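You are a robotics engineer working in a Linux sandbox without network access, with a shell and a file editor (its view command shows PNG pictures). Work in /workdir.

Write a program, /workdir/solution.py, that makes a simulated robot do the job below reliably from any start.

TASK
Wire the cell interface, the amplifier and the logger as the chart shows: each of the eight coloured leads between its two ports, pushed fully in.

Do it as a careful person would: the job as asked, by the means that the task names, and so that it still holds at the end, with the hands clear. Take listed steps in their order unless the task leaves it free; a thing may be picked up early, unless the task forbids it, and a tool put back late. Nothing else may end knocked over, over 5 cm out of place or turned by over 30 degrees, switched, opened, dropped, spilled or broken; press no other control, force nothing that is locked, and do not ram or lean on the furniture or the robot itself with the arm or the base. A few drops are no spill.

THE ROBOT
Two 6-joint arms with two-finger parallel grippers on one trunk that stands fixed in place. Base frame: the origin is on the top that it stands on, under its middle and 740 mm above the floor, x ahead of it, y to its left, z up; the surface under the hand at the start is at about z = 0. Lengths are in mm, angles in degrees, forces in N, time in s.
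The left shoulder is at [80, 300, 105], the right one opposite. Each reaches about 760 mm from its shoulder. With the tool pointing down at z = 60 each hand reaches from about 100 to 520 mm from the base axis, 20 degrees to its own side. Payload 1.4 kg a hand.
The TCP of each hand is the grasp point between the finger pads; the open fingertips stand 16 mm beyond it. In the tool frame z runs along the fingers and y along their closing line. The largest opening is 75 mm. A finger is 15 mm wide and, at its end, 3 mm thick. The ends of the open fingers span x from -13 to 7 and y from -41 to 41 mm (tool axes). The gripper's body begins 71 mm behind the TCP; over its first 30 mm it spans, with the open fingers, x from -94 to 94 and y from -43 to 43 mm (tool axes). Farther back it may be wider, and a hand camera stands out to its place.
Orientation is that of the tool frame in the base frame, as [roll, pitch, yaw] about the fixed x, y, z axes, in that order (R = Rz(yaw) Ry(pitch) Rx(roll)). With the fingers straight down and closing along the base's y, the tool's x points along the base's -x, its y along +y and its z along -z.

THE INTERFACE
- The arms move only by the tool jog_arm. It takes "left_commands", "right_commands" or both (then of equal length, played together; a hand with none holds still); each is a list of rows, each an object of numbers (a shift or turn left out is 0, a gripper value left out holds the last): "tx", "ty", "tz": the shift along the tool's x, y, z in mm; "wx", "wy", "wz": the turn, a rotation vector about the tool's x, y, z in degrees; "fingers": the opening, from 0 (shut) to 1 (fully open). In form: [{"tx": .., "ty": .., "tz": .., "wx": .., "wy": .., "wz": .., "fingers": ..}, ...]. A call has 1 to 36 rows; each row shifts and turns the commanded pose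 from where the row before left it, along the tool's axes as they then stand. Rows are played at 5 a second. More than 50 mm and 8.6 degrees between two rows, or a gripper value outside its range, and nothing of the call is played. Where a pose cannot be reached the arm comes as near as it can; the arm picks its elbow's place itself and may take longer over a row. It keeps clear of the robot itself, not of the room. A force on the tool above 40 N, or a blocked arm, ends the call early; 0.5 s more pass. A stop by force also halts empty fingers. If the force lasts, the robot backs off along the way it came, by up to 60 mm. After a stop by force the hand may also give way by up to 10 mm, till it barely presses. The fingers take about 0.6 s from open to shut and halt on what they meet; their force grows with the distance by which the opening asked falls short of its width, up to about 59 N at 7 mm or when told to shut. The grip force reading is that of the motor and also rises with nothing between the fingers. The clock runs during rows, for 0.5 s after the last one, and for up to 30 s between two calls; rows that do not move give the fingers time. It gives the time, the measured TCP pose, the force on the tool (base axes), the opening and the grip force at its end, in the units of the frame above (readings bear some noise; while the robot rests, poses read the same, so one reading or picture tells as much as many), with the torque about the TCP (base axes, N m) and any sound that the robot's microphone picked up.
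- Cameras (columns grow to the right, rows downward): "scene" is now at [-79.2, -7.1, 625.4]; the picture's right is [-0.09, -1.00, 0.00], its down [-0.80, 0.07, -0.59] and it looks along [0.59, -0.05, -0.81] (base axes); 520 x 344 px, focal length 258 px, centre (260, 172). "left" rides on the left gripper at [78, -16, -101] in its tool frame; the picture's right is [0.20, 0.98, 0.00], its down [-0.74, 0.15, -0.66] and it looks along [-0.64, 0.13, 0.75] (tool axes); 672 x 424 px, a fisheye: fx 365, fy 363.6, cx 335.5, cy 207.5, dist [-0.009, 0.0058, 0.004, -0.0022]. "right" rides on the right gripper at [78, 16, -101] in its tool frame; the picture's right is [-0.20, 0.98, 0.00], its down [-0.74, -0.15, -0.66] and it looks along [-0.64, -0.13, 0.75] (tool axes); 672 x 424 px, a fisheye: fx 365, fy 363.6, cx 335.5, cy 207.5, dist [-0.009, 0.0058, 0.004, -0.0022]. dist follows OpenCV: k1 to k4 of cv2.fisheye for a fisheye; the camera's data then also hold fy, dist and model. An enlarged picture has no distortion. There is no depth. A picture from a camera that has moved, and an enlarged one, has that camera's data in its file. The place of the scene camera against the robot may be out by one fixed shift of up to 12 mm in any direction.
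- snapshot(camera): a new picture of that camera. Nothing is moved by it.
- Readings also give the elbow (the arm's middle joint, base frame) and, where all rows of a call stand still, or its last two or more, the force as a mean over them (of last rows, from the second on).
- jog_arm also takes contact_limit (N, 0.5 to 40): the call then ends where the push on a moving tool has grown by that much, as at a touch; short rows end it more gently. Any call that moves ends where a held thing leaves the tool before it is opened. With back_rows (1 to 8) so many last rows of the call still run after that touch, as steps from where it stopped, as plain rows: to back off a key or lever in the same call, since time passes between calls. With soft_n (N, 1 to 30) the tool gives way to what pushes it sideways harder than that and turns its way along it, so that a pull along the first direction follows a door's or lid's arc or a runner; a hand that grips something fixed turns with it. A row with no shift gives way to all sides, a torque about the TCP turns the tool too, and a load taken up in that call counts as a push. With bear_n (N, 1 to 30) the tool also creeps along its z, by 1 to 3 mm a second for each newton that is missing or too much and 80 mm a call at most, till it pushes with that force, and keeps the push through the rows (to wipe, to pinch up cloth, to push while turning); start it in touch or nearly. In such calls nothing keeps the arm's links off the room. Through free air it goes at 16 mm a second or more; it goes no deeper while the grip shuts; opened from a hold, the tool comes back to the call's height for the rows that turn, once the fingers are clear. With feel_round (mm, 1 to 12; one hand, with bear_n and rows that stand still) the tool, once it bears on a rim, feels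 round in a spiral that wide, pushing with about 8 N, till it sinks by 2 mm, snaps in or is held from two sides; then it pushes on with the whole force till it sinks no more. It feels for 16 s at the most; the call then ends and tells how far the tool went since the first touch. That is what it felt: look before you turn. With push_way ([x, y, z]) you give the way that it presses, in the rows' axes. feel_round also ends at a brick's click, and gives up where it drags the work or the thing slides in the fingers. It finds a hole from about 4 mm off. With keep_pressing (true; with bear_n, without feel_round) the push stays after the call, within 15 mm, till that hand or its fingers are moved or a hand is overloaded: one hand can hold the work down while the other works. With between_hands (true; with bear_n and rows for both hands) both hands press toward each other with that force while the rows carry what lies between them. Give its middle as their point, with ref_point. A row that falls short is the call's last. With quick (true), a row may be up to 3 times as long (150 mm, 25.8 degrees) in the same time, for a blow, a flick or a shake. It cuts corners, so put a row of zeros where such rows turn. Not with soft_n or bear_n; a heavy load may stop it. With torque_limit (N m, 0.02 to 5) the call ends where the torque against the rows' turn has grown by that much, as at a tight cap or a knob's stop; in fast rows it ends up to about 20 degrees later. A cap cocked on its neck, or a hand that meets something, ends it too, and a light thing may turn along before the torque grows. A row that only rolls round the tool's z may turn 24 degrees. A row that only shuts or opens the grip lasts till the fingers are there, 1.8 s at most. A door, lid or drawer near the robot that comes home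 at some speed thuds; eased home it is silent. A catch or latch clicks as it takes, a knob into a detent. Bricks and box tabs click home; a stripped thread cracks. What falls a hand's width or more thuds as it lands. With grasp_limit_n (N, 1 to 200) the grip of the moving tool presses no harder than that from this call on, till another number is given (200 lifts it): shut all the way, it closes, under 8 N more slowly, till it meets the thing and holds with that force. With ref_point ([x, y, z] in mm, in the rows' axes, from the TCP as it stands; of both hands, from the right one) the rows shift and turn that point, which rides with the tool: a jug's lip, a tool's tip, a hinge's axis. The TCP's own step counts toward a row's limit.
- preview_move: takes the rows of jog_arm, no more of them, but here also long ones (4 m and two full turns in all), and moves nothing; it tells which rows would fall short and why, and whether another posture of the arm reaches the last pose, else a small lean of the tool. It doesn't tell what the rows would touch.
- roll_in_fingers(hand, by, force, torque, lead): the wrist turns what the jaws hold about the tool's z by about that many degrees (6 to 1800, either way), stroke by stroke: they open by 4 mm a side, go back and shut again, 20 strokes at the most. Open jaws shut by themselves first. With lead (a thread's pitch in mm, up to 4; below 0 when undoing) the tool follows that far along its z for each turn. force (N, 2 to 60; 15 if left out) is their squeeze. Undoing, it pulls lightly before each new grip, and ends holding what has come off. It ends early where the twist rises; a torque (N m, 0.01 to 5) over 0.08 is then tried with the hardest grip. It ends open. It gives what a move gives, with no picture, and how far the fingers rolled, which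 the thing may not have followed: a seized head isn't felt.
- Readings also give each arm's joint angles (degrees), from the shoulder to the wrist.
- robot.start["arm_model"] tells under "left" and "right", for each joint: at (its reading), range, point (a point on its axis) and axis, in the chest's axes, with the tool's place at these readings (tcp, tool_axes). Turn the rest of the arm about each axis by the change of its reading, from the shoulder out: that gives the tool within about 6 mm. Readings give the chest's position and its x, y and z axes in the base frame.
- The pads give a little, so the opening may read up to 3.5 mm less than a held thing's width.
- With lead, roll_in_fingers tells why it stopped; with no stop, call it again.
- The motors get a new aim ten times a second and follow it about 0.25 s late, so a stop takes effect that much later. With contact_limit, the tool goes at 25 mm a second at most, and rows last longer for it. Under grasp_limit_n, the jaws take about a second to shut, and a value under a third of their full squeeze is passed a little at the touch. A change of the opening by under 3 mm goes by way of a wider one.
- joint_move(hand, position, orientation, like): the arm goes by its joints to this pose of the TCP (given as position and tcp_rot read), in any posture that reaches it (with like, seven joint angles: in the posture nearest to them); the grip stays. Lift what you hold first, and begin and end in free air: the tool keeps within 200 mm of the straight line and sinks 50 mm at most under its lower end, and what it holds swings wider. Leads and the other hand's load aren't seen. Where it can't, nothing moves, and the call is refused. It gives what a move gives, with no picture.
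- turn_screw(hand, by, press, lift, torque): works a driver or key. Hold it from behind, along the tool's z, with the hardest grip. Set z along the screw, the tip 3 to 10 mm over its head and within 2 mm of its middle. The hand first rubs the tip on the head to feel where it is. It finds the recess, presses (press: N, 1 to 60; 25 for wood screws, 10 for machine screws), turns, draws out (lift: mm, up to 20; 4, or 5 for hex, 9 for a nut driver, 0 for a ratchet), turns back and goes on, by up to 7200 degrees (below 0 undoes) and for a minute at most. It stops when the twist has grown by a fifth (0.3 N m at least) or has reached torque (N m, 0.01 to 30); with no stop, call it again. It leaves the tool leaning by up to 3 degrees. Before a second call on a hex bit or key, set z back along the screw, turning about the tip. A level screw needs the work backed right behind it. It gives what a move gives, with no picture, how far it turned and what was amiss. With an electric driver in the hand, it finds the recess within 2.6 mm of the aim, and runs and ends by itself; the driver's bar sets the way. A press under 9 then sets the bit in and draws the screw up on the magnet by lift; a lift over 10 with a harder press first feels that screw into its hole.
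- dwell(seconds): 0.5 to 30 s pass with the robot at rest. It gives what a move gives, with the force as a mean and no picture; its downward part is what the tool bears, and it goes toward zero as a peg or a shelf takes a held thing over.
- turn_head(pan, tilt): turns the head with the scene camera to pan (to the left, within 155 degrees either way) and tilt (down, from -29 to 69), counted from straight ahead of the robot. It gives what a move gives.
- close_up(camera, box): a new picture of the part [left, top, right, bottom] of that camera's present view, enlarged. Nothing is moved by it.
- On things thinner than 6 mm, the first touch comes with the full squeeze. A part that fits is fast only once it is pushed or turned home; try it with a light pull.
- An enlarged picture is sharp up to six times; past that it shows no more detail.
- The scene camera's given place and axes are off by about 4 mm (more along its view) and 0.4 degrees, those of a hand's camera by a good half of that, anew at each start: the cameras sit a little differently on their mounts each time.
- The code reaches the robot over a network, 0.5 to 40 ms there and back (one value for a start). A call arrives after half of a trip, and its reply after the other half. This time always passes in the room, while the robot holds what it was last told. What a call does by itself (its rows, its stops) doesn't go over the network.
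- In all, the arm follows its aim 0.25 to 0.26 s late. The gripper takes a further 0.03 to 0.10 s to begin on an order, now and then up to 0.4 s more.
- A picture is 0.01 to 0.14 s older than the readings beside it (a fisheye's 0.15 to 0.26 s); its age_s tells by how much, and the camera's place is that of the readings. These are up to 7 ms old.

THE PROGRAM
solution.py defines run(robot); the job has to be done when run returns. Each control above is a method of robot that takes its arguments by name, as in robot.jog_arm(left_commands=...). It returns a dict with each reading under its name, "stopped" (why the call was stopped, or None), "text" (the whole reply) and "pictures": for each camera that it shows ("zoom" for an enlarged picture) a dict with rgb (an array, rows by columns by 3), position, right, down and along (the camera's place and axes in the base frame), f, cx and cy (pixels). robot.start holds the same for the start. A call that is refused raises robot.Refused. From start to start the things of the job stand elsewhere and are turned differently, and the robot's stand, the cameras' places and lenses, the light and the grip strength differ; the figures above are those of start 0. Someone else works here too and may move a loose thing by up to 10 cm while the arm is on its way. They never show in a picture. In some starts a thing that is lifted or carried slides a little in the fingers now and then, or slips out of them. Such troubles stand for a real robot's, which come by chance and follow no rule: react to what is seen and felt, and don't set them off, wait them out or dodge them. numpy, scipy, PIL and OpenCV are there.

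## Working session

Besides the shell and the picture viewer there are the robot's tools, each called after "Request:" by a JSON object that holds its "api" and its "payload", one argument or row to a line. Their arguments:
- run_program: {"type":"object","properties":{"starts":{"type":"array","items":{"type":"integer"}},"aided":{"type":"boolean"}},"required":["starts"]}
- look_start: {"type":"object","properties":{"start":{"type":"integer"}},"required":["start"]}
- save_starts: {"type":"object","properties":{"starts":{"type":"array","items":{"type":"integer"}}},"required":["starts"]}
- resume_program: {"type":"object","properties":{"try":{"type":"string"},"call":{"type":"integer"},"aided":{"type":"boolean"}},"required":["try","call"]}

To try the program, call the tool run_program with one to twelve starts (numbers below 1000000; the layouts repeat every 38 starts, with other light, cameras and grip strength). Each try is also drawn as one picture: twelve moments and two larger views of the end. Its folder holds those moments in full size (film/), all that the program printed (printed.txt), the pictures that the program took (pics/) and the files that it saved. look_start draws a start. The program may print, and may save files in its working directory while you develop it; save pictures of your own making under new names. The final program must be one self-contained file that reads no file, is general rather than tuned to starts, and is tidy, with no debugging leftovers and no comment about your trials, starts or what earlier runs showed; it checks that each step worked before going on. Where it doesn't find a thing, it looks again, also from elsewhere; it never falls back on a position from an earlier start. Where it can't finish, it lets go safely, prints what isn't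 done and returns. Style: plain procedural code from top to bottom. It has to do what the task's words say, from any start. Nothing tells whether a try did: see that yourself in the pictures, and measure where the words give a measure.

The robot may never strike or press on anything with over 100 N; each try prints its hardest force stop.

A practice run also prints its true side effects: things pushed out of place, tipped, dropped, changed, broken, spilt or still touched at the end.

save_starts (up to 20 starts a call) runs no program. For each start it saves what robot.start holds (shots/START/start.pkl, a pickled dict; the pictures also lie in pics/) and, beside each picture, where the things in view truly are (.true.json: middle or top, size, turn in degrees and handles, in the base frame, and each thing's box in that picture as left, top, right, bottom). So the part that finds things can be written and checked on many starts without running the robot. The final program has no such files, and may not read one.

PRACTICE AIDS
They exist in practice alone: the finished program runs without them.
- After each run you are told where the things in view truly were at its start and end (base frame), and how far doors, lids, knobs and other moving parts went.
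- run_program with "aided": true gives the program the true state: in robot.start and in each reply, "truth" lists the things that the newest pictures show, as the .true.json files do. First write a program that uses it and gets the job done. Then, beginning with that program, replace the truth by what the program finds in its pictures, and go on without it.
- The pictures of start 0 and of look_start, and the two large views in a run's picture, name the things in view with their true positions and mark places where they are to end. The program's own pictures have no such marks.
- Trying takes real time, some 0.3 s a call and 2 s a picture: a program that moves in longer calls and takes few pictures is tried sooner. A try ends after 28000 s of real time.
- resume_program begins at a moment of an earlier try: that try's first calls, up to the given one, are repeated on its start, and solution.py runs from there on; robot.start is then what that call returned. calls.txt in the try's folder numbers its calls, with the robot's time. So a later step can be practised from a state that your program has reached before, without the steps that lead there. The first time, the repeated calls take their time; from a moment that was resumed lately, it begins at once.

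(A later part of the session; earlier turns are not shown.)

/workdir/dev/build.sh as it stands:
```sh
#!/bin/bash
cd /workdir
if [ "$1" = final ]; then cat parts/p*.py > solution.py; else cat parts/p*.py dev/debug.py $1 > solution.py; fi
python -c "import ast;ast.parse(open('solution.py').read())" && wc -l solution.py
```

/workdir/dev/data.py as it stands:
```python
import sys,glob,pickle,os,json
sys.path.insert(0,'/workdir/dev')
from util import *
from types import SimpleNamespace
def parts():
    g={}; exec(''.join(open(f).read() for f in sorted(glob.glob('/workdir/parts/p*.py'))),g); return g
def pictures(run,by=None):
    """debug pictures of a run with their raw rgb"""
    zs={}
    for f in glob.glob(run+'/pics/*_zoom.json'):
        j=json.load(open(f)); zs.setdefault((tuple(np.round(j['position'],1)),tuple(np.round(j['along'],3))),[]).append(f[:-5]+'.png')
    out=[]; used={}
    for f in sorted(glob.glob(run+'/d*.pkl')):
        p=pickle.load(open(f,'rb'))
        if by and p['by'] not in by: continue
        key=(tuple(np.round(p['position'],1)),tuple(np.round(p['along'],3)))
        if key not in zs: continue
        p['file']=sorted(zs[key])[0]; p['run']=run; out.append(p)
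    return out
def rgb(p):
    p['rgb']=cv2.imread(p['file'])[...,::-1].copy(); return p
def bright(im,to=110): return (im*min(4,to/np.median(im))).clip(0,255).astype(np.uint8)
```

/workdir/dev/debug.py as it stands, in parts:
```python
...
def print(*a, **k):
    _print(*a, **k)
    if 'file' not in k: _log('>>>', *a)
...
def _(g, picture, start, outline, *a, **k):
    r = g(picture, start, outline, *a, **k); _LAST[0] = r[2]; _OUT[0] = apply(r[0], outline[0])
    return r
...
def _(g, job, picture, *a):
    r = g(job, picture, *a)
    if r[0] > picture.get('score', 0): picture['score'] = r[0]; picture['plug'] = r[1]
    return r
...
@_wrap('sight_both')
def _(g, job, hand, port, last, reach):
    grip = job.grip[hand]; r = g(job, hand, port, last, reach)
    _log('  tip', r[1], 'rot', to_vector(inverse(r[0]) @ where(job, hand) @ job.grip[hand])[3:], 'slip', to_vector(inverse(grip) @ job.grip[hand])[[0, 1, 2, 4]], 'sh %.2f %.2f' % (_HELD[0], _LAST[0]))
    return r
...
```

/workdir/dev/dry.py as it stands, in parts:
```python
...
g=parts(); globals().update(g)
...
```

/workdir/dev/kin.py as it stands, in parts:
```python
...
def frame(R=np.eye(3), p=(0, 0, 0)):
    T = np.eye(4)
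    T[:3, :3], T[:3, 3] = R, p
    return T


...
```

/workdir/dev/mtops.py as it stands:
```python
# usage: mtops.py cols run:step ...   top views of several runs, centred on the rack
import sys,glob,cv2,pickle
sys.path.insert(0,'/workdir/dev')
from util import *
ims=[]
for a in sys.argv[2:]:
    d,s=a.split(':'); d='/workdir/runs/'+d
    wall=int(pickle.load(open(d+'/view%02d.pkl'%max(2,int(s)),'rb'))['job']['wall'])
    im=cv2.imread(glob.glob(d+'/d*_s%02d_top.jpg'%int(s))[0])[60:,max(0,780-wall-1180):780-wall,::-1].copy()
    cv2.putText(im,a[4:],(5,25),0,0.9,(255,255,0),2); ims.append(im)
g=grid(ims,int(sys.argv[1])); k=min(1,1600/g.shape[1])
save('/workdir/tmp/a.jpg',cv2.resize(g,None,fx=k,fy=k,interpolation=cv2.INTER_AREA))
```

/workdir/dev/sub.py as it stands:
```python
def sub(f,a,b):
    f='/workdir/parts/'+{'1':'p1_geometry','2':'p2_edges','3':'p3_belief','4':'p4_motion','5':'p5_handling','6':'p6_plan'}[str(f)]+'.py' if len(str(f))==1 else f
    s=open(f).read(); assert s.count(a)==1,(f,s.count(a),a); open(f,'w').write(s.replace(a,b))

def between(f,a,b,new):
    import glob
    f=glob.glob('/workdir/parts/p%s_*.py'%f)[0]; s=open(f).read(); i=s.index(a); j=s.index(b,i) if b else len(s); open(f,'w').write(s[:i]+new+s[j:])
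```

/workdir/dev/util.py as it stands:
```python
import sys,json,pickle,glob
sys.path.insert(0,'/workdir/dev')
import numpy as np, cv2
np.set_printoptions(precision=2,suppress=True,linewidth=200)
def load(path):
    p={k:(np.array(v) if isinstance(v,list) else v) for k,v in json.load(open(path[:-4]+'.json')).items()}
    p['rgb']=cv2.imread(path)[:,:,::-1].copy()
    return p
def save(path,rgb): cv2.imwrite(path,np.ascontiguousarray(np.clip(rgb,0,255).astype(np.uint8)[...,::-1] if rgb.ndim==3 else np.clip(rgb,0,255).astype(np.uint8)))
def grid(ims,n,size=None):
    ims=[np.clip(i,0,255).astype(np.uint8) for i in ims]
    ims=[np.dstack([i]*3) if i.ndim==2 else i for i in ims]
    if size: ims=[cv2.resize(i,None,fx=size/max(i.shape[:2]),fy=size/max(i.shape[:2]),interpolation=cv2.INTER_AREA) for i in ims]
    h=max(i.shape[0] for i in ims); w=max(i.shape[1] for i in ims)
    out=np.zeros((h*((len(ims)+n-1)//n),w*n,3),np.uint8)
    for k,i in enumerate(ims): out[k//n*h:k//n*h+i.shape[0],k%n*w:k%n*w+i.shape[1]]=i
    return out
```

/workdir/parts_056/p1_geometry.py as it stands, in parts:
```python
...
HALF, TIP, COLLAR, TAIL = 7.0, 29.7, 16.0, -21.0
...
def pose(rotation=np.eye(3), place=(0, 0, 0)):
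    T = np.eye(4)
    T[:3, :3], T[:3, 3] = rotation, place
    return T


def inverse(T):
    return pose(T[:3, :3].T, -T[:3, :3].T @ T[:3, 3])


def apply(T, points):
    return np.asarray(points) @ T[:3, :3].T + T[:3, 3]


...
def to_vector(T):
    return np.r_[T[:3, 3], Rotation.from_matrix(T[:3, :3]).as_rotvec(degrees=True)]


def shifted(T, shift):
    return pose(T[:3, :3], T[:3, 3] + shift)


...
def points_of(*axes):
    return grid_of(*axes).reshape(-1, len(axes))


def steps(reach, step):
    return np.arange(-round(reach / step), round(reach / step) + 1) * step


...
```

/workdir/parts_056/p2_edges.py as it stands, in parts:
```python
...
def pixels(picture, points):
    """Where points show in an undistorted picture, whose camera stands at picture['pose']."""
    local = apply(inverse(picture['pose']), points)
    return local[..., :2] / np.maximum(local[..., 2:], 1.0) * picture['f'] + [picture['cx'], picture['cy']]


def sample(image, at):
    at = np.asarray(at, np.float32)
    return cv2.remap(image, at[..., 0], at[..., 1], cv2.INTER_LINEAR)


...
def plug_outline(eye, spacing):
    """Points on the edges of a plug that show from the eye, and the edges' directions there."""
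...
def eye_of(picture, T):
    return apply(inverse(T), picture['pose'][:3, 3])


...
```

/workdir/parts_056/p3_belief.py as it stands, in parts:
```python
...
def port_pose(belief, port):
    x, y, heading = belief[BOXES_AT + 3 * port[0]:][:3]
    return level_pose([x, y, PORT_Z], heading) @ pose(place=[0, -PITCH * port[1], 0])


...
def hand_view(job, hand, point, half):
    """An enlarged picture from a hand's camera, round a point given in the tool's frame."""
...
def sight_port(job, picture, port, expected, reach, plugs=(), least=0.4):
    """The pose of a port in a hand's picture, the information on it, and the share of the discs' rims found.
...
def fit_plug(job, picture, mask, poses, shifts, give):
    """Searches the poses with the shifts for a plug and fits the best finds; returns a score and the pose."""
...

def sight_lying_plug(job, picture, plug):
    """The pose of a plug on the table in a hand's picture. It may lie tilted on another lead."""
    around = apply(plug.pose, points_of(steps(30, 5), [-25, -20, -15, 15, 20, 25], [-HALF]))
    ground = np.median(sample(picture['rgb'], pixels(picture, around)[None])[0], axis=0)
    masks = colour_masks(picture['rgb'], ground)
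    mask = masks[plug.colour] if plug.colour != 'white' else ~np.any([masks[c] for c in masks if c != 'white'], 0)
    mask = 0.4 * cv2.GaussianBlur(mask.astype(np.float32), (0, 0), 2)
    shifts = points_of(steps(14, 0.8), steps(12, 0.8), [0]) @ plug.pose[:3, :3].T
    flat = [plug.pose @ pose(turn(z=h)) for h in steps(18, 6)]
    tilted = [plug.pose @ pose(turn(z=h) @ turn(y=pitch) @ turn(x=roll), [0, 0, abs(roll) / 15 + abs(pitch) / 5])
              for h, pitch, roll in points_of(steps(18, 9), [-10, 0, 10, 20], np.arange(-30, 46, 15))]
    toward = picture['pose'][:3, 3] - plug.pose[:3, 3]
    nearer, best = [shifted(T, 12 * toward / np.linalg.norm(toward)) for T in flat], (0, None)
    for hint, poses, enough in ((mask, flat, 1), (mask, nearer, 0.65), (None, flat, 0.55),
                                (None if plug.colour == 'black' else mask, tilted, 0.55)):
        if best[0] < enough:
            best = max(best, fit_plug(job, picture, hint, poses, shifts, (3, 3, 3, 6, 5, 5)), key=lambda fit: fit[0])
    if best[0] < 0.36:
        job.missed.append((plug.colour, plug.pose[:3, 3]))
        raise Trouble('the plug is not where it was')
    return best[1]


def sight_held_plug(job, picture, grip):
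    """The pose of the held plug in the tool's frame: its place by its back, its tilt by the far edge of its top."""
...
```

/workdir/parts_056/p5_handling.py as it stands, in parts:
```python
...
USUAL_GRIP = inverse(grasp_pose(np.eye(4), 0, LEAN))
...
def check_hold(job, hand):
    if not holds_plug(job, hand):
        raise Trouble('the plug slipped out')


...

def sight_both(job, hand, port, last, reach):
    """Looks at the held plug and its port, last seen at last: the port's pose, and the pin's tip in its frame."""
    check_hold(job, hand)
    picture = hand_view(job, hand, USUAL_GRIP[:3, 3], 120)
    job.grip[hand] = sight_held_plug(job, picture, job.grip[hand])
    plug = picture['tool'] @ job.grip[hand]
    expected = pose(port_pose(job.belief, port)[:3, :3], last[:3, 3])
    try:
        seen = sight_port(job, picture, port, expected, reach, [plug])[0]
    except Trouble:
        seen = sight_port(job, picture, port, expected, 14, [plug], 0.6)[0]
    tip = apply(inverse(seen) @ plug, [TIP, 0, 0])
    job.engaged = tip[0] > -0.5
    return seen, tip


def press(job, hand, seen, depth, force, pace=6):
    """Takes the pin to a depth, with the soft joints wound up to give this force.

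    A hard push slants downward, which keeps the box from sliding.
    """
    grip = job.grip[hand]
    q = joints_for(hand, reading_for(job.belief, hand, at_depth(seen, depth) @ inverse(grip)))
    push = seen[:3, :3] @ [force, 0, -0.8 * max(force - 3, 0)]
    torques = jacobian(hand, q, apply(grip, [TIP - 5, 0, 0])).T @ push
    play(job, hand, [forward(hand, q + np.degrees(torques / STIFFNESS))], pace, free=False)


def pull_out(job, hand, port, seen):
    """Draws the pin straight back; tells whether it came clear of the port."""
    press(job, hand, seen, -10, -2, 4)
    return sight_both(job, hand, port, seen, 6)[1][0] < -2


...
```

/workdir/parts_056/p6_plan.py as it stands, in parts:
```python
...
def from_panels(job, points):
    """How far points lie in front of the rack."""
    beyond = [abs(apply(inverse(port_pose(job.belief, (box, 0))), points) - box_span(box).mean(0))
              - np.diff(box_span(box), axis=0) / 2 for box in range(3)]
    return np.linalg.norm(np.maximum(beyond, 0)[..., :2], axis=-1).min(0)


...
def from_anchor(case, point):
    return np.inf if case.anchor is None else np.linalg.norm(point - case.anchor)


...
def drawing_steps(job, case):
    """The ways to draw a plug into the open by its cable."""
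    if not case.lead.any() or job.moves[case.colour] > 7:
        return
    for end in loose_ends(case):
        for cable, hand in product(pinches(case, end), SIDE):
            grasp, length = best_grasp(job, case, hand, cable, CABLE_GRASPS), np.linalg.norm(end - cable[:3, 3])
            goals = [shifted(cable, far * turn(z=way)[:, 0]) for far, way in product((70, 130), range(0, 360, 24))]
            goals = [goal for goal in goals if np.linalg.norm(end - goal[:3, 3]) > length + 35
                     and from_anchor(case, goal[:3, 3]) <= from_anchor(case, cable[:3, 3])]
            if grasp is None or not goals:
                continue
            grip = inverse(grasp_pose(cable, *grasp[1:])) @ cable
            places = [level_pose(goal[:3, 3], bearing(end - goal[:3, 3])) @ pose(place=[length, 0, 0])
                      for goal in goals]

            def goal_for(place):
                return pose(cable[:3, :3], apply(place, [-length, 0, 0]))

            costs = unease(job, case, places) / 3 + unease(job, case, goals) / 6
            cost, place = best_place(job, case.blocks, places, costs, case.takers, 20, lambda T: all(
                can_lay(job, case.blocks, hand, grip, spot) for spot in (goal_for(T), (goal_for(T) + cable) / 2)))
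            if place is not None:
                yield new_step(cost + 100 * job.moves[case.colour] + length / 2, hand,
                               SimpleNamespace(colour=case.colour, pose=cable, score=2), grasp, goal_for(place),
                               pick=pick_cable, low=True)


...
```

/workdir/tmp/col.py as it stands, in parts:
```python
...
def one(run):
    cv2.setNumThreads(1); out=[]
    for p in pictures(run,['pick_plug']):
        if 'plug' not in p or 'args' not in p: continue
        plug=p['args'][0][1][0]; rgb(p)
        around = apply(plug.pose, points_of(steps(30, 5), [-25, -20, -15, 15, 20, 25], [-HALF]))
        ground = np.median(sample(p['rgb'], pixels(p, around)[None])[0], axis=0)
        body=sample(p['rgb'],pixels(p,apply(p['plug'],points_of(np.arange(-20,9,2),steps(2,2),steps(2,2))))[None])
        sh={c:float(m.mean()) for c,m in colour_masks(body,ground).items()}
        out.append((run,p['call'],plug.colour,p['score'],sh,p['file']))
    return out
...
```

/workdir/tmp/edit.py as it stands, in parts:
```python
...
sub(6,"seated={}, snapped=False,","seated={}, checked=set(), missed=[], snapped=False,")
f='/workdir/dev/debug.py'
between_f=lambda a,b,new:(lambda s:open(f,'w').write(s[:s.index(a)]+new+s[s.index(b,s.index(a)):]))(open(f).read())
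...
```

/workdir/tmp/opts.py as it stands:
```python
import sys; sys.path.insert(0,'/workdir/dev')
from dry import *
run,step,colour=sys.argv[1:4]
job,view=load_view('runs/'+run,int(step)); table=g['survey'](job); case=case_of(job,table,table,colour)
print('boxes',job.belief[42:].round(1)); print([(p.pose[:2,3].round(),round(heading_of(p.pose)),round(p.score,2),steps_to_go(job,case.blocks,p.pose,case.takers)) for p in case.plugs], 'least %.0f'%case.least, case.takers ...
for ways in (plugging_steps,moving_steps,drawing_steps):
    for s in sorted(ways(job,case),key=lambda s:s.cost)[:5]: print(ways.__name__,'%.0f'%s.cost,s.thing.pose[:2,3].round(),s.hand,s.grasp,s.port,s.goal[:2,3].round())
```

```bash
cd /workdir && python - <<'E'
import sys; sys.path.insert(0,'dev')
from sub import *
between(5,"def sight_both(","def press(",'''def sight_both(job, hand, port, last, reach, drags=(0,)):
    """Looks at the held plug and its port, last seen at last: the port's pose, and the pin's tip in its frame.

    drags: how far the box may have been drawn forward since.
    """
    check_hold(job, hand)
    picture = hand_view(job, hand, USUAL_GRIP[:3, 3], 120)
    job.grip[hand] = sight_held_plug(job, picture, job.grip[hand])
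    plug = picture['tool'] @ job.grip[hand]
    expected, finds = pose(port_pose(job.belief, port)[:3, :3], last[:3, 3]), []
    for drag in drags:
        with suppress(Trouble):
            finds.append(sight_port(job, picture, port, expected @ pose(place=[-drag, 0, 0]), reach, [plug]))
    seen = max(finds or [sight_port(job, picture, port, expected, 14, [plug], 0.6)], key=lambda find: find[2])[0]
    tip = apply(inverse(seen) @ plug, [TIP, 0, 0])
    job.engaged = tip[0] > -0.5
    return seen, tip


''')
sub(5,"return sight_both(job, hand, port, seen, 6)[1][0] < -2","return sight_both(job, hand, port, seen, 6, (0, 10, 20))[1][0] < -2")
sub('/workdir/dev/debug.py',"""def _(g, job, hand, port, last, reach):
    grip = job.grip[hand]; r = g(job, hand, port, last, reach)""","""def _(g, job, hand, port, last, reach, *a):
    grip = job.grip[hand]; r = g(job, hand, port, last, reach, *a)""")
E
cat dev/dry.py | head -40; grep -h "PRESS -10" runs/0[45]*/log.txt | wc -l; grep -n -A3 "PRESS -10" runs/057_start1018/log.txt
```

```text
# usage: dry.py run:step ...   plans a step on a saved view and draws it
import sys; sys.path.insert(0,'/workdir/dev')
from data import *
import time
g=parts(); globals().update(g)
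def load_view(run,step):
    v=pickle.load(open('%s/view%02d.pkl'%(run,step),'rb')); job=SimpleNamespace(**v['job']); view=v['view']
    view['rgb']=cv2.imread('%s/view%02d.jpg'%(run,step))[...,::-1].copy()
    job.missed=[]; job.failed=[]; job.moves=getattr(job,'moves',Counter()); job.robot=SimpleNamespace(turn_head=lambda **k:None)
    g['table_view']=lambda job:view
    return job,view
if __name__=='__main__':
  ims=[]
  for a in sys.argv[1:]:
    run,step=a.split(':'); job,view=load_view('runs/'+run,int(step))
    t=time.process_time(); table=g['survey'](job); t1=time.process_time(); s=choose_step(job,table,table); t2=time.process_time()
    im=bright(sample(view['rgb'],pixels(view,TABLE))).copy()
    px=lambda p:(int(p[1]+780),int(p[0]))
    if s:
        print(a,s.thing.colour,s.thing.pose[:2,3].round(),round(heading_of(s.thing.pose)),s.hand,s.grasp,'cost %.0f'%s.cost,s.port,s.pick.__name__,s.low,s.goal[:2,3].round(),s.landing is not None and (s.landing[:2,3].round(),round(heading_of(s.landing))),'cpu %.1f %.1f'%(t1-t,t2-t1))
        T=grasp_pose(s.thing.pose,*s.grasp); job.grip[s.hand]=grip_after(s.thing.pose,s.grasp[0],T)
        g['where']=lambda job,hand:hover(T); job.reply={s.hand+'_gripper_width':13}
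        def fake(job,hand,aims,*a,**k):
            P=[apply(true_pose(job.belief,hand,A)@job.grip[hand],BEND) for A in aims]
            print('   rows',len(P),'cpu %.1f'%(time.process_time()-t2),'z',' '.join('%.0f'%p[2] for p in P[::5]))
            for p in P: cv2.circle(im,px(p),max(1,int(p[2]/70)),(0,255,255),1)
        g['play']=fake
        try: s.low or bring(job,s.hand,s.goal,far_end_of(s.case,s.thing),s.landing)
        except Trouble as e: print('   ',e)
        for P,c in ((s.thing.pose,(255,255,0)),(s.landing,(255,0,255)),(s.goal,(0,255,0))):
            if P is not None: cv2.arrowedLine(im,px(apply(P,[TAIL,0,0])),px(apply(P,[TIP,0,0])),c,3)
    else: print(a,'no step')
    im=im[::-1,::-1][40:,100:-200].copy(); cv2.putText(im,a,(5,25),0,0.9,(255,255,0),2); ims.append(im)
  G=grid(ims,2); k=min(1,1600/G.shape[1]); save('tmp/a.jpg',cv2.resize(G,None,fx=k,fy=k,interpolation=cv2.INTER_AREA))
42
158:[364 t530]   PRESS -10 -2  read [-13.5   2.8  -3. ] [0.4 1.  0.1] F [ 2.6 -0.2  0.4]
159-[365 t530]   tip [-6.1  1.2 -2.3] rot [0.5 0.8 0.7] slip [-1.4  0.1  0.3 -0.1] sh 0.67 1.00
160-[367 t534]   port (2, 1) off [-8.6  1.1  0.3 -0.2 -0.3 -0.9] share 1.00
161-[367 t534]   tip [-11.6  -2.6   9.6] rot [0.2 1.4 0.9] slip [-0.3  0.   0.2  0.8] sh 0.60 1.00
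--
250:[564 t813]   PRESS -10 -2  read [-10.   -0.3  -0.7] [-0.2  0.  -0.2] F [ 5.2  0.6 -0.7]
251-[565 t813]   tip [-6.7  2.2  1.2] rot [-0.9 -0.5 -0.4] slip [-0.2  0.   0.1 -0.5] sh 0.66 0.73
252-[566 t813]   port (2, 0) off [ 5.5 -3.7 -1.9 -0.3  0.   0.1] share 0.80
253-[566 t813]   tip [-16.7   3.1   2.4] rot [-0.4 -0.5 -0.6] slip [ 0.2 -0.1 -0.  -0. ] sh 0.64 0.80
```

```bash
cd /workdir && cat > tmp/po.py <<'E'
import sys,re; sys.path.insert(0,'/workdir/dev')
from dry import *
for run in sorted(glob.glob('runs/0[45]*')):
    log=open(run+'/log.txt').read() if os.path.exists(run+'/log.txt') else ''
    calls=[int(m)+1 for m in re.findall(r'\[(\d+) t\d+\]   PRESS -10',log)]
    if not calls: continue
    for p in pictures(run,['sight_both']):
        if p['call'] not in calls: continue
        rgb(p); A={a[0]:a for a in p.get('args',[])[::-1]}
        if 'sight_port' not in A: continue
        port,expected,reach,plugs=A['sight_port'][1]; job=SimpleNamespace(**A['sight_port'][2])
        out=[]
        for drag in (0,10,20):
            try:
                seen,_,share=sight_port(job,p,port,expected@pose(place=[-drag,0,0]),reach,plugs)
                out.append('%5.1f/%.2f/%5.1f'%(apply(inverse(seen)@plugs[0],[TIP,0,0])[0],share,apply(inverse(expected),seen[:3,3])[0]))
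            except Trouble as e: out.append('      --       ')
        print(run,p['call'],port,' | '.join(out))
E
python tmp/po.py
```

```text
runs/041_start30 507 (0, 3) -11.5/0.93/ -3.9 | -11.5/0.93/ -3.9 |       --       
runs/041_start32 296 (1, 4) -13.3/0.99/ -4.6 | -13.3/0.99/ -4.6 |       --       
runs/041_start32 310 (1, 4) -15.6/0.99/ -2.4 | -15.6/1.00/ -2.4 |       --       
runs/041_start35 267 (2, 0)   8.1/0.96/-13.5 |   8.4/1.00/-13.8 |   8.5/1.00/-13.9
runs/041_start60 435 (2, 0)       --        | -13.7/1.00/ -2.2 |  -1.9/0.60/-14.0
runs/041_start64 600 (1, 3) -15.8/1.00/ -0.7 | -12.9/0.60/ -3.5 |       --       
runs/041_start64 616 (1, 3) -16.0/1.00/ -0.6 | -14.0/0.69/ -2.6 |       --       
runs/041_start64 625 (1, 3) -15.9/1.00/ -0.7 | -13.6/0.72/ -2.9 |       --       
runs/041_start64 633 (1, 3) -17.6/1.00/ -1.0 | -14.1/0.57/ -4.5 |       --       
runs/041_start64 640 (1, 3) -15.1/1.00/ -1.1 | -12.7/0.71/ -3.4 |       --       
runs/041_start64 656 (1, 3) -17.2/0.99/ -0.5 | -13.6/0.55/ -4.1 |       --       
runs/041_start64 665 (1, 3) -15.2/1.00/ -1.0 | -13.2/0.72/ -3.0 |       --       
runs/041_start64 673 (1, 3) -18.4/1.00/ -0.0 | -13.6/0.42/ -4.8 |       --       
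runs/041_start64 680 (1, 3) -16.4/0.99/ -1.0 | -13.0/0.55/ -4.5 |       --       
runs/041_start64 688 (1, 3) -16.8/1.00/ -1.4 | -16.8/0.82/ -1.4 |       --       
runs/044_start35 301 (2, 0) -11.3/1.00/ -4.8 | -11.3/1.00/ -4.8 | -11.1/1.00/ -4.9
runs/045_start41 65 (1, 0) -12.7/1.00/ -3.0 | -12.7/1.00/ -3.1 |       --       
runs/045_start42 107 (0, 4) -12.3/1.00/ -2.6 | -12.3/1.00/ -2.6 |       --       
runs/045_start42 273 (0, 1)  -9.9/0.99/ -4.3 |  -9.9/0.99/ -4.3 |       --       
runs/051_start113 530 (1, 4)  -9.5/0.98/ -4.2 |  -9.6/0.99/ -4.2 |       --       
runs/051_start140 101 (1, 1) -10.7/1.00/ -3.4 | -10.6/1.00/ -3.4 | -10.6/0.97/ -3.4
runs/051_start46 189 (0, 0) -13.3/1.00/ -3.9 | -13.5/1.00/ -3.6 |       --       
runs/052_start55 627 (1, 3)  -9.3/0.99/ -3.2 |  -9.4/1.00/ -3.1 |   3.2/0.43/-15.8
runs/052_start62 512 (1, 0) -12.1/0.99/ -3.7 | -12.1/1.00/ -3.7 |  -4.9/0.57/-10.9
runs/053_start66 71 (0, 4) -11.1/1.00/ -3.3 | -11.1/1.00/ -3.3 |       --       
runs/053_start82 613 (0, 5) -12.7/1.00/ -2.7 | -12.4/0.98/ -3.1 |   0.8/0.53/-16.3
runs/053_start95 559 (0, 3) -10.4/1.00/ -3.5 | -10.4/1.00/ -3.5 |       --       
runs/054_start128 321 (1, 6) -12.9/0.91/ -1.6 | -12.7/0.92/ -1.8 |   0.9/0.43/-15.4
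runs/054_start149 209 (0, 4) -16.2/1.00/ -1.6 | -16.2/1.00/ -1.6 |       --       
runs/054_start170 250 (1, 1) -14.9/1.00/ -2.6 | -14.9/1.00/ -2.6 |       --       
runs/054_start170 274 (1, 1)   9.4/1.00/ -6.9 |   9.4/1.00/ -6.9 |  18.0/0.43/-15.6
runs/054_start170 490 (1, 4) -14.6/0.94/ -0.6 | -14.6/0.77/ -0.7 |       --       
runs/054_start170 511 (1, 4) -13.9/0.87/ -1.7 | -13.0/0.68/ -2.7 |       --       
runs/054_start170 531 (1, 4) -12.6/0.84/ -2.0 | -12.2/0.67/ -2.4 |       --       
runs/054_start70 63 (1, 5) -15.8/1.00/ -1.3 | -15.8/1.00/ -1.3 |       --       
runs/054_start70 266 (1, 0) -12.4/0.99/ -2.1 | -12.3/0.99/ -2.3 |       --       
runs/054_start70 702 (1, 3) -11.2/1.00/ -3.5 | -11.2/0.99/ -3.5 |       --       
runs/057_start1018 365 (2, 1)  -6.1/1.00/ -9.0 |  -6.0/1.00/ -9.1 |  -5.8/1.00/ -9.2
runs/057_start1018 565 (2, 0)  -6.7/0.73/ -3.7 |   6.0/1.00/-16.4 |   7.2/0.96/-17.6
runs/057_start1025 822 (1, 4) -11.0/0.92/ -4.8 | -11.0/0.95/ -4.8 |       --       
runs/057_start988 191 (1, 1) -11.0/1.00/ -3.5 | -11.0/1.00/ -3.5 |       --       
runs/057_start996 258 (1, 6) -14.1/1.00/ -1.0 | -14.1/1.00/ -1.0 |       --       
```

```bash
cd /workdir && python - <<'E'
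import pickle,numpy as np
R=pickle.load(open('tmp/col.pkl','rb'))
cs=['red','orange','yellow','green','blue','purple','white','black']
for c in cs:
    k=[r for r in R if r[2]==c and r[3]>=0.36]
    print(c,len(k),'own',np.percentile([r[4][c] for r in k],[0,1,5]).round(2),{o:round(max(r[4][o] for r in k),2) for o in cs if o!=c})
for r in R:
    if r[3]<0.46: print(r[0],r[1],r[2],round(r[3],2),{k:round(v,2) for k,v in r[4].items() if v})
E
```

```text
red 165 own [0.78 0.93 1.  ] {'orange': 0.0, 'yellow': 0.0, 'green': 0.0, 'blue': 0.0, 'purple': 0.0, 'white': 0.16, 'black': 0.01}
orange 168 own [0.93 1.   1.  ] {'red': 0.01, 'yellow': 0.0, 'green': 0.0, 'blue': 0.0, 'purple': 0.0, 'white': 0.05, 'black': 0.0}
yellow 153 own [0.68 0.76 1.  ] {'red': 0.0, 'orange': 0.01, 'green': 0.0, 'blue': 0.0, 'purple': 0.0, 'white': 0.14, 'black': 0.33}
green 167 own [0.55 0.56 0.61] {'red': 0.0, 'orange': 0.0, 'yellow': 0.0, 'blue': 0.0, 'purple': 0.0, 'white': 0.42, 'black': 0.01}
blue 181 own [0.63 0.93 1.  ] {'red': 0.0, 'orange': 0.0, 'yellow': 0.0, 'green': 0.0, 'purple': 0.0, 'white': 0.0, 'black': 0.0}
purple 147 own [0.53 0.53 0.53] {'red': 0.0, 'orange': 0.0, 'yellow': 0.0, 'green': 0.0, 'blue': 0.0, 'white': 0.44, 'black': 0.02}
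white 212 own [0.33 0.43 0.58] {'red': 0.0, 'orange': 0.0, 'yellow': 0.0, 'green': 0.0, 'blue': 0.0, 'purple': 0.0, 'black': 0.19}
black 152 own [0.53 0.53 0.53] {'red': 0.01, 'orange': 0.01, 'yellow': 0.01, 'green': 0.0, 'blue': 0.01, 'purple': 0.01, 'white': 0.03}
runs/045_start71 424 purple 0.44 {'purple': 1.0}
runs/045_start73 181 blue 0.41 {'blue': 1.0}
runs/053_start80 458 black 0.42 {'black': 0.56}
runs/054_start170 636 black 0.3 {'orange': 0.68, 'white': 0.03, 'black': 0.2}
runs/054_start170 731 black 0.2 {'black': 0.04}
runs/054_start170 745 black 0.32 {'red': 0.02, 'orange': 0.6, 'blue': 0.21, 'purple': 0.02, 'black': 0.11}
runs/054_start170 783 black 0.32 {'green': 0.01, 'purple': 0.01, 'black': 0.87}
runs/054_start170 824 black 0.33 {'black': 0.56}
runs/054_start170 865 black 0.26 {'black': 0.66}
runs/057_start1018 844 white 0.08 {}
runs/057_start1018 888 white 0.08 {}
runs/057_start1025 124 black 0.33 {'green': 0.19, 'black': 0.56}
runs/057_start1025 138 black 0.27 {'black': 0.41}
runs/057_start1025 152 black 0.27 {'green': 0.27, 'black': 0.1}
runs/057_start1025 166 black 0.29 {'green': 0.13, 'black': 0.03}
runs/057_start1025 204 black 0.25 {'black': 0.2}
runs/057_start1025 317 black 0.34 {'purple': 0.01, 'black': 0.96}
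runs/057_start1025 741 black 0.22 {'black': 0.03}
runs/057_start1025 849 black 0.25 {'black': 0.16}
runs/057_start1025 863 black 0.23 {'black': 0.07}
runs/057_start1025 877 black 0.21 {'black': 0.5}
runs/057_start1025 891 black 0.2 {'black': 0.4}
runs/057_start1025 905 black 0.32 {'black': 0.25}
runs/057_start1025 949 black 0.27 {'black': 0.66}
```

```bash
cd /workdir && python - <<'E'
import sys; sys.path.insert(0,'dev')
from sub import *
sub(3,'''def sight_lying_plug(job, picture, plug):
''','''def has_colour(picture, masks, plug, colour):
    """Whether the plug that a picture shows at this pose is of this colour."""
    at = pixels(picture, apply(plug, points_of(np.arange(-20, 9, 2), steps(2, 2), steps(2, 2))))[None]
    shares = {name: sample(np.float32(mask), at).mean() for name, mask in masks.items()}
    return shares.pop(colour) > max(0.2, *shares.values())


def sight_lying_plug(job, picture, plug):
''')
between(3,"    toward = picture['pose'][:3, 3] - plug.pose[:3, 3]","    if best[0] < 0.36:",'''    toward = picture['pose'][:3, 3] - plug.pose[:3, 3]
    nearer, best = [shifted(T, 12 * toward / np.linalg.norm(toward)) for T in flat], (0, None)
    beyond = [T @ pose(place=[x, 0, 0]) for T in flat for x in (-26, 26)]
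    for hint, poses, enough in ((mask, flat, 1), (mask, nearer, 0.65), (None, flat, 0.55),
                                (None if plug.colour == 'black' else mask, tilted, 0.55), (mask, beyond, 0.45)):
        if best[0] < enough:
            score, T = fit_plug(job, picture, hint, poses, shifts, (3, 3, 3, 6, 5, 5))
            if score > best[0] and has_colour(picture, masks, T, plug.colour):
                best = score, T
''')
E
cat > tmp/ly.py <<'E'
import sys,re; sys.path.insert(0,'/workdir/dev')
from dry import *
from multiprocessing import Pool
R=pickle.load(open('tmp/col.pkl','rb'))
want={(r[0],r[1]) for r in R if r[3]<0.56 or r[4][r[2]]<0.6}
def one(run):
    cv2.setNumThreads(1); out=[]
    for p in pictures(run,['pick_plug']):
        if (run,p['call']) not in want: continue
        name,(plug,),j=p['args'][0]; rgb(p); job=SimpleNamespace(missed=[],**j)
        try:
            T=g['sight_lying_plug'](job,p,plug); d=to_vector(inverse(p['plug'])@T)
            if p['score']<0.36 or abs(d).max()>0.5:
                print(run,p['call'],plug.colour,'%.2f'%p['score'],'found',to_vector(inverse(plug.pose)@T).round(1),'change',d.round(1),flush=True)
                im=bright(p['rgb']).copy()
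                for u in pixels(p,apply(T,plug_outline(eye_of(p,T),0.8)[0])): cv2.circle(im,tuple(np.int32(u)),1,(0,255,0),-1)
                cv2.putText(im,'%s %d'%(run[5:],p['call']),(5,30),0,0.9,(255,255,0),2); out.append(im)
        except Trouble as e: print(run,p['call'],plug.colour,'%.2f'%p['score'],'MISS',flush=True)
    return out
if __name__=='__main__':
    print(len(want))
    with Pool(2) as p: I=sum(p.map(one,sorted({r for r,_ in want}),1),[])
    G=grid(I,4); k=min(1,1600/G.shape[1]); save('tmp/a.jpg',cv2.resize(G,None,fx=k,fy=k,interpolation=cv2.INTER_AREA))
E
time python tmp/ly.py
```

```text
116
runs/057_start1018 844 white 0.08 MISS
runs/054_start170 636 black 0.30 MISS
runs/057_start1018 888 white 0.08 MISS
runs/054_start170 731 black 0.20 MISS
runs/054_start170 745 black 0.32 MISS
runs/057_start1025 124 black 0.33 found [ 25.4   2.1   0.7   0.2  -1.2 -12.3] change [17.5 -0.1  3.  -0.8 -1.5 -1.1]
runs/054_start170 783 black 0.32 MISS
runs/057_start1025 138 black 0.27 MISS
runs/054_start170 824 black 0.33 MISS
runs/057_start1025 152 black 0.27 MISS
runs/054_start170 865 black 0.26 MISS
runs/057_start1025 166 black 0.29 MISS
runs/057_start1025 204 black 0.25 MISS
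runs/057_start1025 317 black 0.34 MISS
runs/057_start1025 741 black 0.22 MISS
runs/057_start1025 849 black 0.25 MISS
runs/057_start1025 863 black 0.23 MISS
runs/057_start1025 877 black 0.21 MISS
runs/057_start1025 891 black 0.20 MISS
runs/057_start1025 905 black 0.32 MISS
runs/057_start1025 949 black 0.27 MISS
real	3m11.198s
user	5m27.378s
sys	0m4.401s
```

View /workdir/tmp/a.jpg

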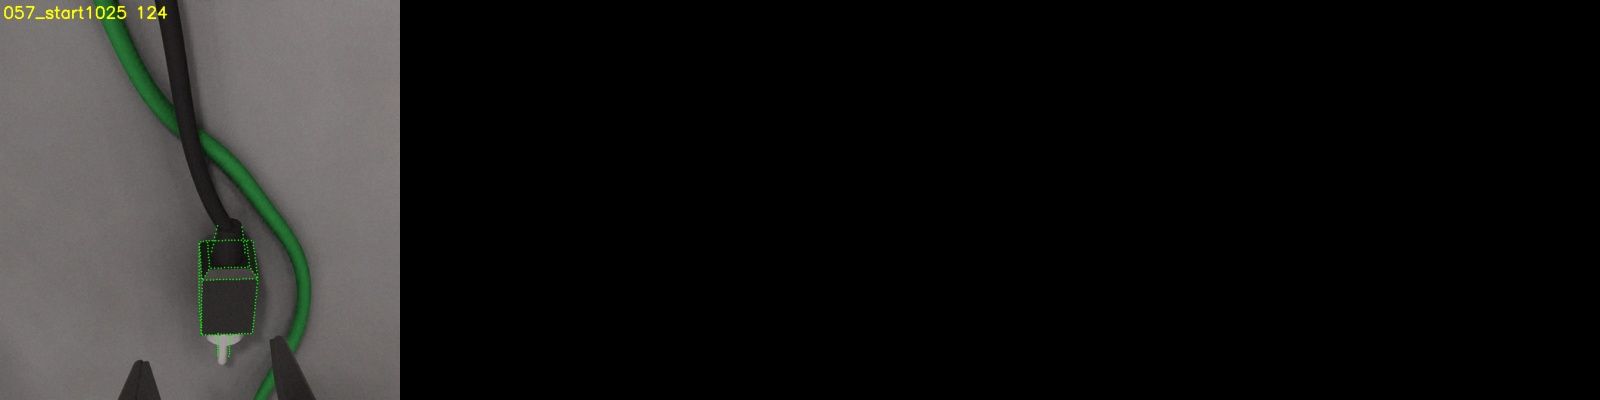

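```bash
cd /workdir && python - <<'E'
import sys; sys.path.insert(0,'dev')
from dry import *
I=[]
for run,calls in (('runs/057_start1025',(138,152,166,204,317)),('runs/054_start170',(783,824,865))):
  for p in pictures(run,['pick_plug']):
    if p['call'] in calls:
        name,(plug,),j=p['args'][0]; rgb(p); im=bright(p['rgb']).copy()
        T=plug.pose
        for u in pixels(p,apply(T,plug_outline(eye_of(p,T),0.8)[0])): cv2.circle(im,tuple(np.int32(u)),1,(0,255,0),-1)
        cv2.putText(im,'%s %d'%(run[5:],p['call']),(5,30),0,0.9,(255,255,0),2); I.append(im)
G=grid(I,4); k=min(1,1500/G.shape[1]); save('tmp/a.jpg',cv2.resize(G,None,fx=k,fy=k,interpolation=cv2.INTER_AREA))
E
```

```text
(no output)
```

View /workdir/tmp/a.jpg

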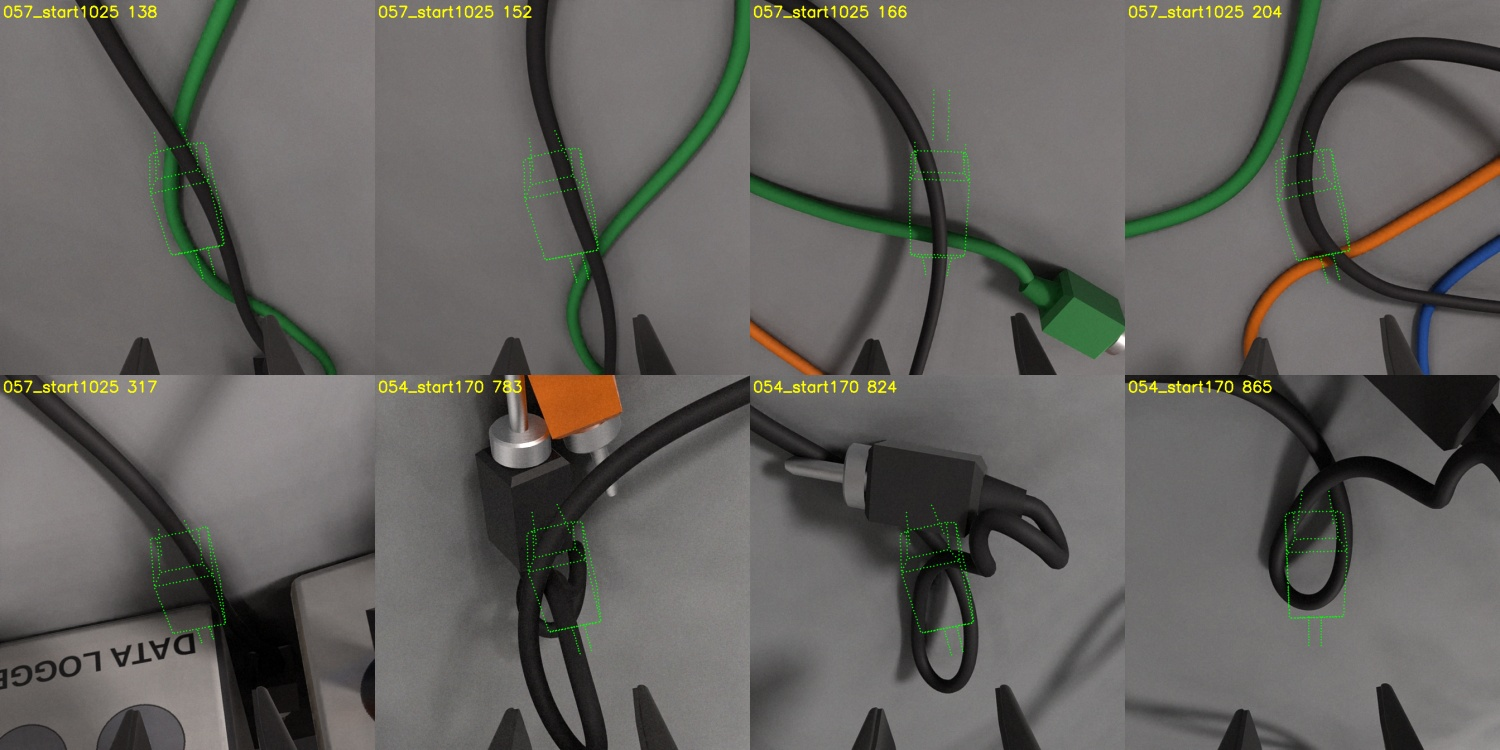

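```bash
cd /workdir && python - <<'E'
import sys; sys.path.insert(0,'dev')
from sub import *
sub(6,'''                     and from_anchor(case, goal[:3, 3]) <= from_anchor(case, cable[:3, 3])]
''','''                     and from_anchor(case, goal[:3, 3]) <= from_anchor(case, cable[:3, 3])
                     and from_panels(job, [goal[:3, 3]]) >= min(from_panels(job, [cable[:3, 3]]), 200)]
''')
sub(6,'''    """The ways to draw a plug into the open by its cable."""''','''    """The ways to draw a plug into the open by its cable, but not toward its port or the rack."""''')
E
grep -h "DRAW" runs/05[1-47]*/log.txt | wc -l; grep "DRAW" runs/05[1-47]*/log.txt | cut -c1-170
```

```text
10
runs/051_start132/log.txt:[540 t733]    -> s15 black [ 325. -172.] -40 right grasp 25 42 cost 2265 DRAW to [ 198.  -198.8] -40  cpu 1.6
runs/051_start52/log.txt:[850 t1287]    -> s27 orange [ 231. -101.] -82 left grasp 0 42 cost 916 DRAW to [217.4  27.8] -82  cpu 1.4
runs/052_start38/log.txt:[248 t324]    -> s7 orange [ 341. -169.] -59 left grasp 0 42 cost -534 DRAW to [235.7 -92.2] -59  cpu 4.9
runs/053_start98/log.txt:[614 t818]    -> s17 purple [164. 221.] 110 right grasp 0 42 cost 4507 DRAW to [204.4  97.2] 110  cpu 3.4
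runs/054_start170/log.txt:[757 t1054]    -> s23 black [ 191. -459.] 73 right grasp 180 42 cost 2590 DRAW to [ 238.2 -511.3] 73  cpu 6.2
runs/057_start1009/log.txt:[313 t436]    -> s9 orange [ 230. -158.] -98 left grasp 0 42 cost 791 DRAW to [165.  -45.3] -98  cpu 3.3
runs/057_start1018/log.txt:[585 t826]    -> s16 white [ 176. -334.] -47 right grasp -25 4 cost -268 DRAW to [ 216.3 -210.4] -47  cpu 3.1
runs/057_start1018/log.txt:[609 t861]    -> s17 white [ 192. -176.] 56 right grasp 25 22 cost -129 DRAW to [ 255.6 -204.5] 56  cpu 1.7
runs/057_start1025/log.txt:[178 t280]    -> s9 black [ 213. -335.] -86 right grasp 0 42 cost 1467 DRAW to [ 276.5 -306.5] -86  cpu 3.6
runs/057_start1025/log.txt:[291 t445]    -> s13 black [ 239. -281.] -78 left grasp 0 42 cost 450 DRAW to [ 303.  -252.4] -78  cpu 3.7
```

```bash
cd /workdir && python dev/dry.py 051_start132:15 051_start52:27 052_start38:7 053_start98:17 057_start1009:9 057_start1025:13 2>&1 | cut -c1-200
```

```text
051_start132:15 yellow [140. 202.] 84 right (0, 42) cost 3400 (1, 3) pick_plug False [ 345. -187.] (array([ 225., -439.]), -77) cpu 1.5 5.6
   rows 1 cpu 0.1 z 71
   rows 86 cpu 0.7 z 72 116 137 190 254 287 335 417 416 417 417 418 367 341 301 240 149 71
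051_start52:27 orange [ 232. -106.] -78 left (0, 42) cost 919 None pick_cable True [218.  23.] False cpu 1.6 3.1
052_start38:7 orange [ 340. -168.] -60 left (0, 42) cost -532 None pick_cable True [235. -92.] False cpu 1.6 8.7
053_start98:17 purple [172. 207.] 125 right (0, 42) cost 4541 None pick_cable True [158.  77.] False cpu 1.5 4.0
057_start1009:9 orange [ 230. -156.] -100 left (0, 42) cost 794 None pick_cable True [217. -26.] False cpu 1.8 5.9
057_start1025:13 black [ 288. -312.] -12 right (0, 42) cost 1327 (2, 1) pick_plug False [ 357. -353.] False cpu 1.6 3.7
   rows 1 cpu 0.1 z 71
   rows 22 cpu 0.2 z 94 201 268 207 94
```

```bash
cd /workdir && python tmp/opts.py 051_start132 15 black 2>&1 | tail -12 | cut -c1-200; grep -n "step 1[3-6] \|-> s1[3-6]" runs/051_start132/log.txt | cut -c1-220; python dev/mtops.py 2 051_start132:15 051_start132:16
```

```text
boxes [ 362.3  135.3    3.6  393.8  -91.2   -0.5  391.  -376.4   -0.3]
[(array([280., -78.]), 87, np.float64(1.31), 0)] least 0 ['right'] {((1, 7), 'right'): 0, ((2, 1), 'right'): 94}
moving_steps 6627 [280. -78.] right (-28, 42) None [245. -58.]
drawing_steps 571 [ 325. -172.] right (25, 42) None [ 198. -199.]
drawing_steps 880 [ 327. -173.] right (205, 42) None [ 292. -234.]
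drawing_steps 1085 [ 325. -172.] left (25, 42) None [ 257. -157.]
190:[452 t618] == step 13 seated 10 plugs bla(280,-78,87|1.32) whi(174,-176,-90|1.99) whi(174,180,90|1.84)
191:[452 t618]    -> s13 white [174. 180.] 90 right grasp 0 42 cost 3124 port (1, 6) land 205 -531 -81 cpu 2.7
209:[497 t682] == step 14 seated 11 plugs whi(214,-550,-84|1.93)
210:[497 t682]    -> s14 white [ 214. -550.] -84 right grasp 0 42 cost 1 port (2, 0)  cpu 1.0
228:[540 t733] == step 15 seated 12 plugs 
229:[540 t733]    -> s15 black [ 325. -172.] -40 right grasp 25 42 cost 2265 DRAW to [ 198.  -198.8] -40  cpu 1.6
232:[564 t766] == step 16 seated 12 plugs bla(213,-141,78|2.10)
233:[564 t766]    -> s16 black [ 213. -141.] 78 right grasp 0 42 cost 2096 port (1, 7) land 205 -563 -81 cpu 1.3
```

View /workdir/tmp/a.jpg

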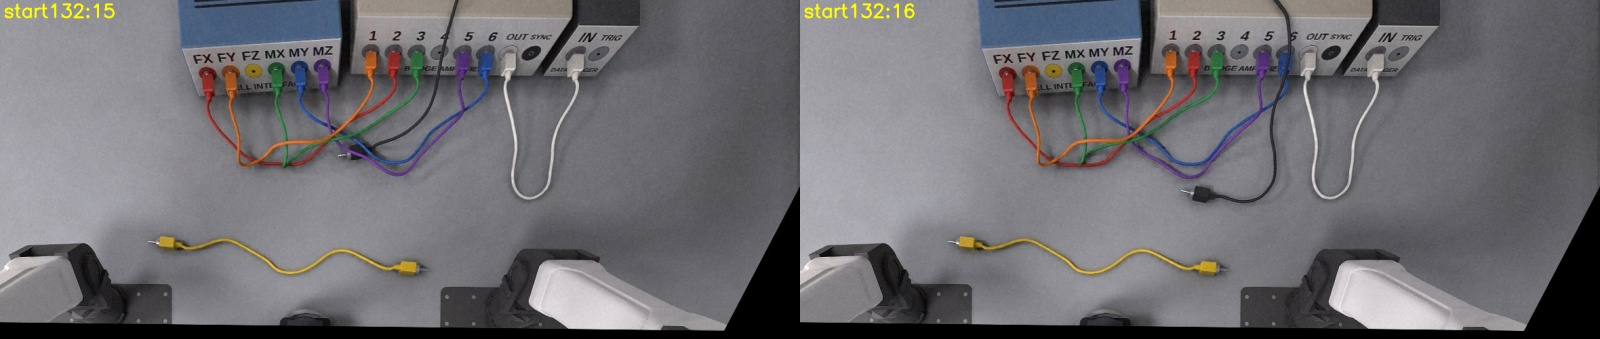

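```bash
cd /workdir && awk 'length>120' parts/*.py; dev/build.sh && rm -rf parts_058 && cp -r parts parts_058
```

```text
1998 solution.py
```

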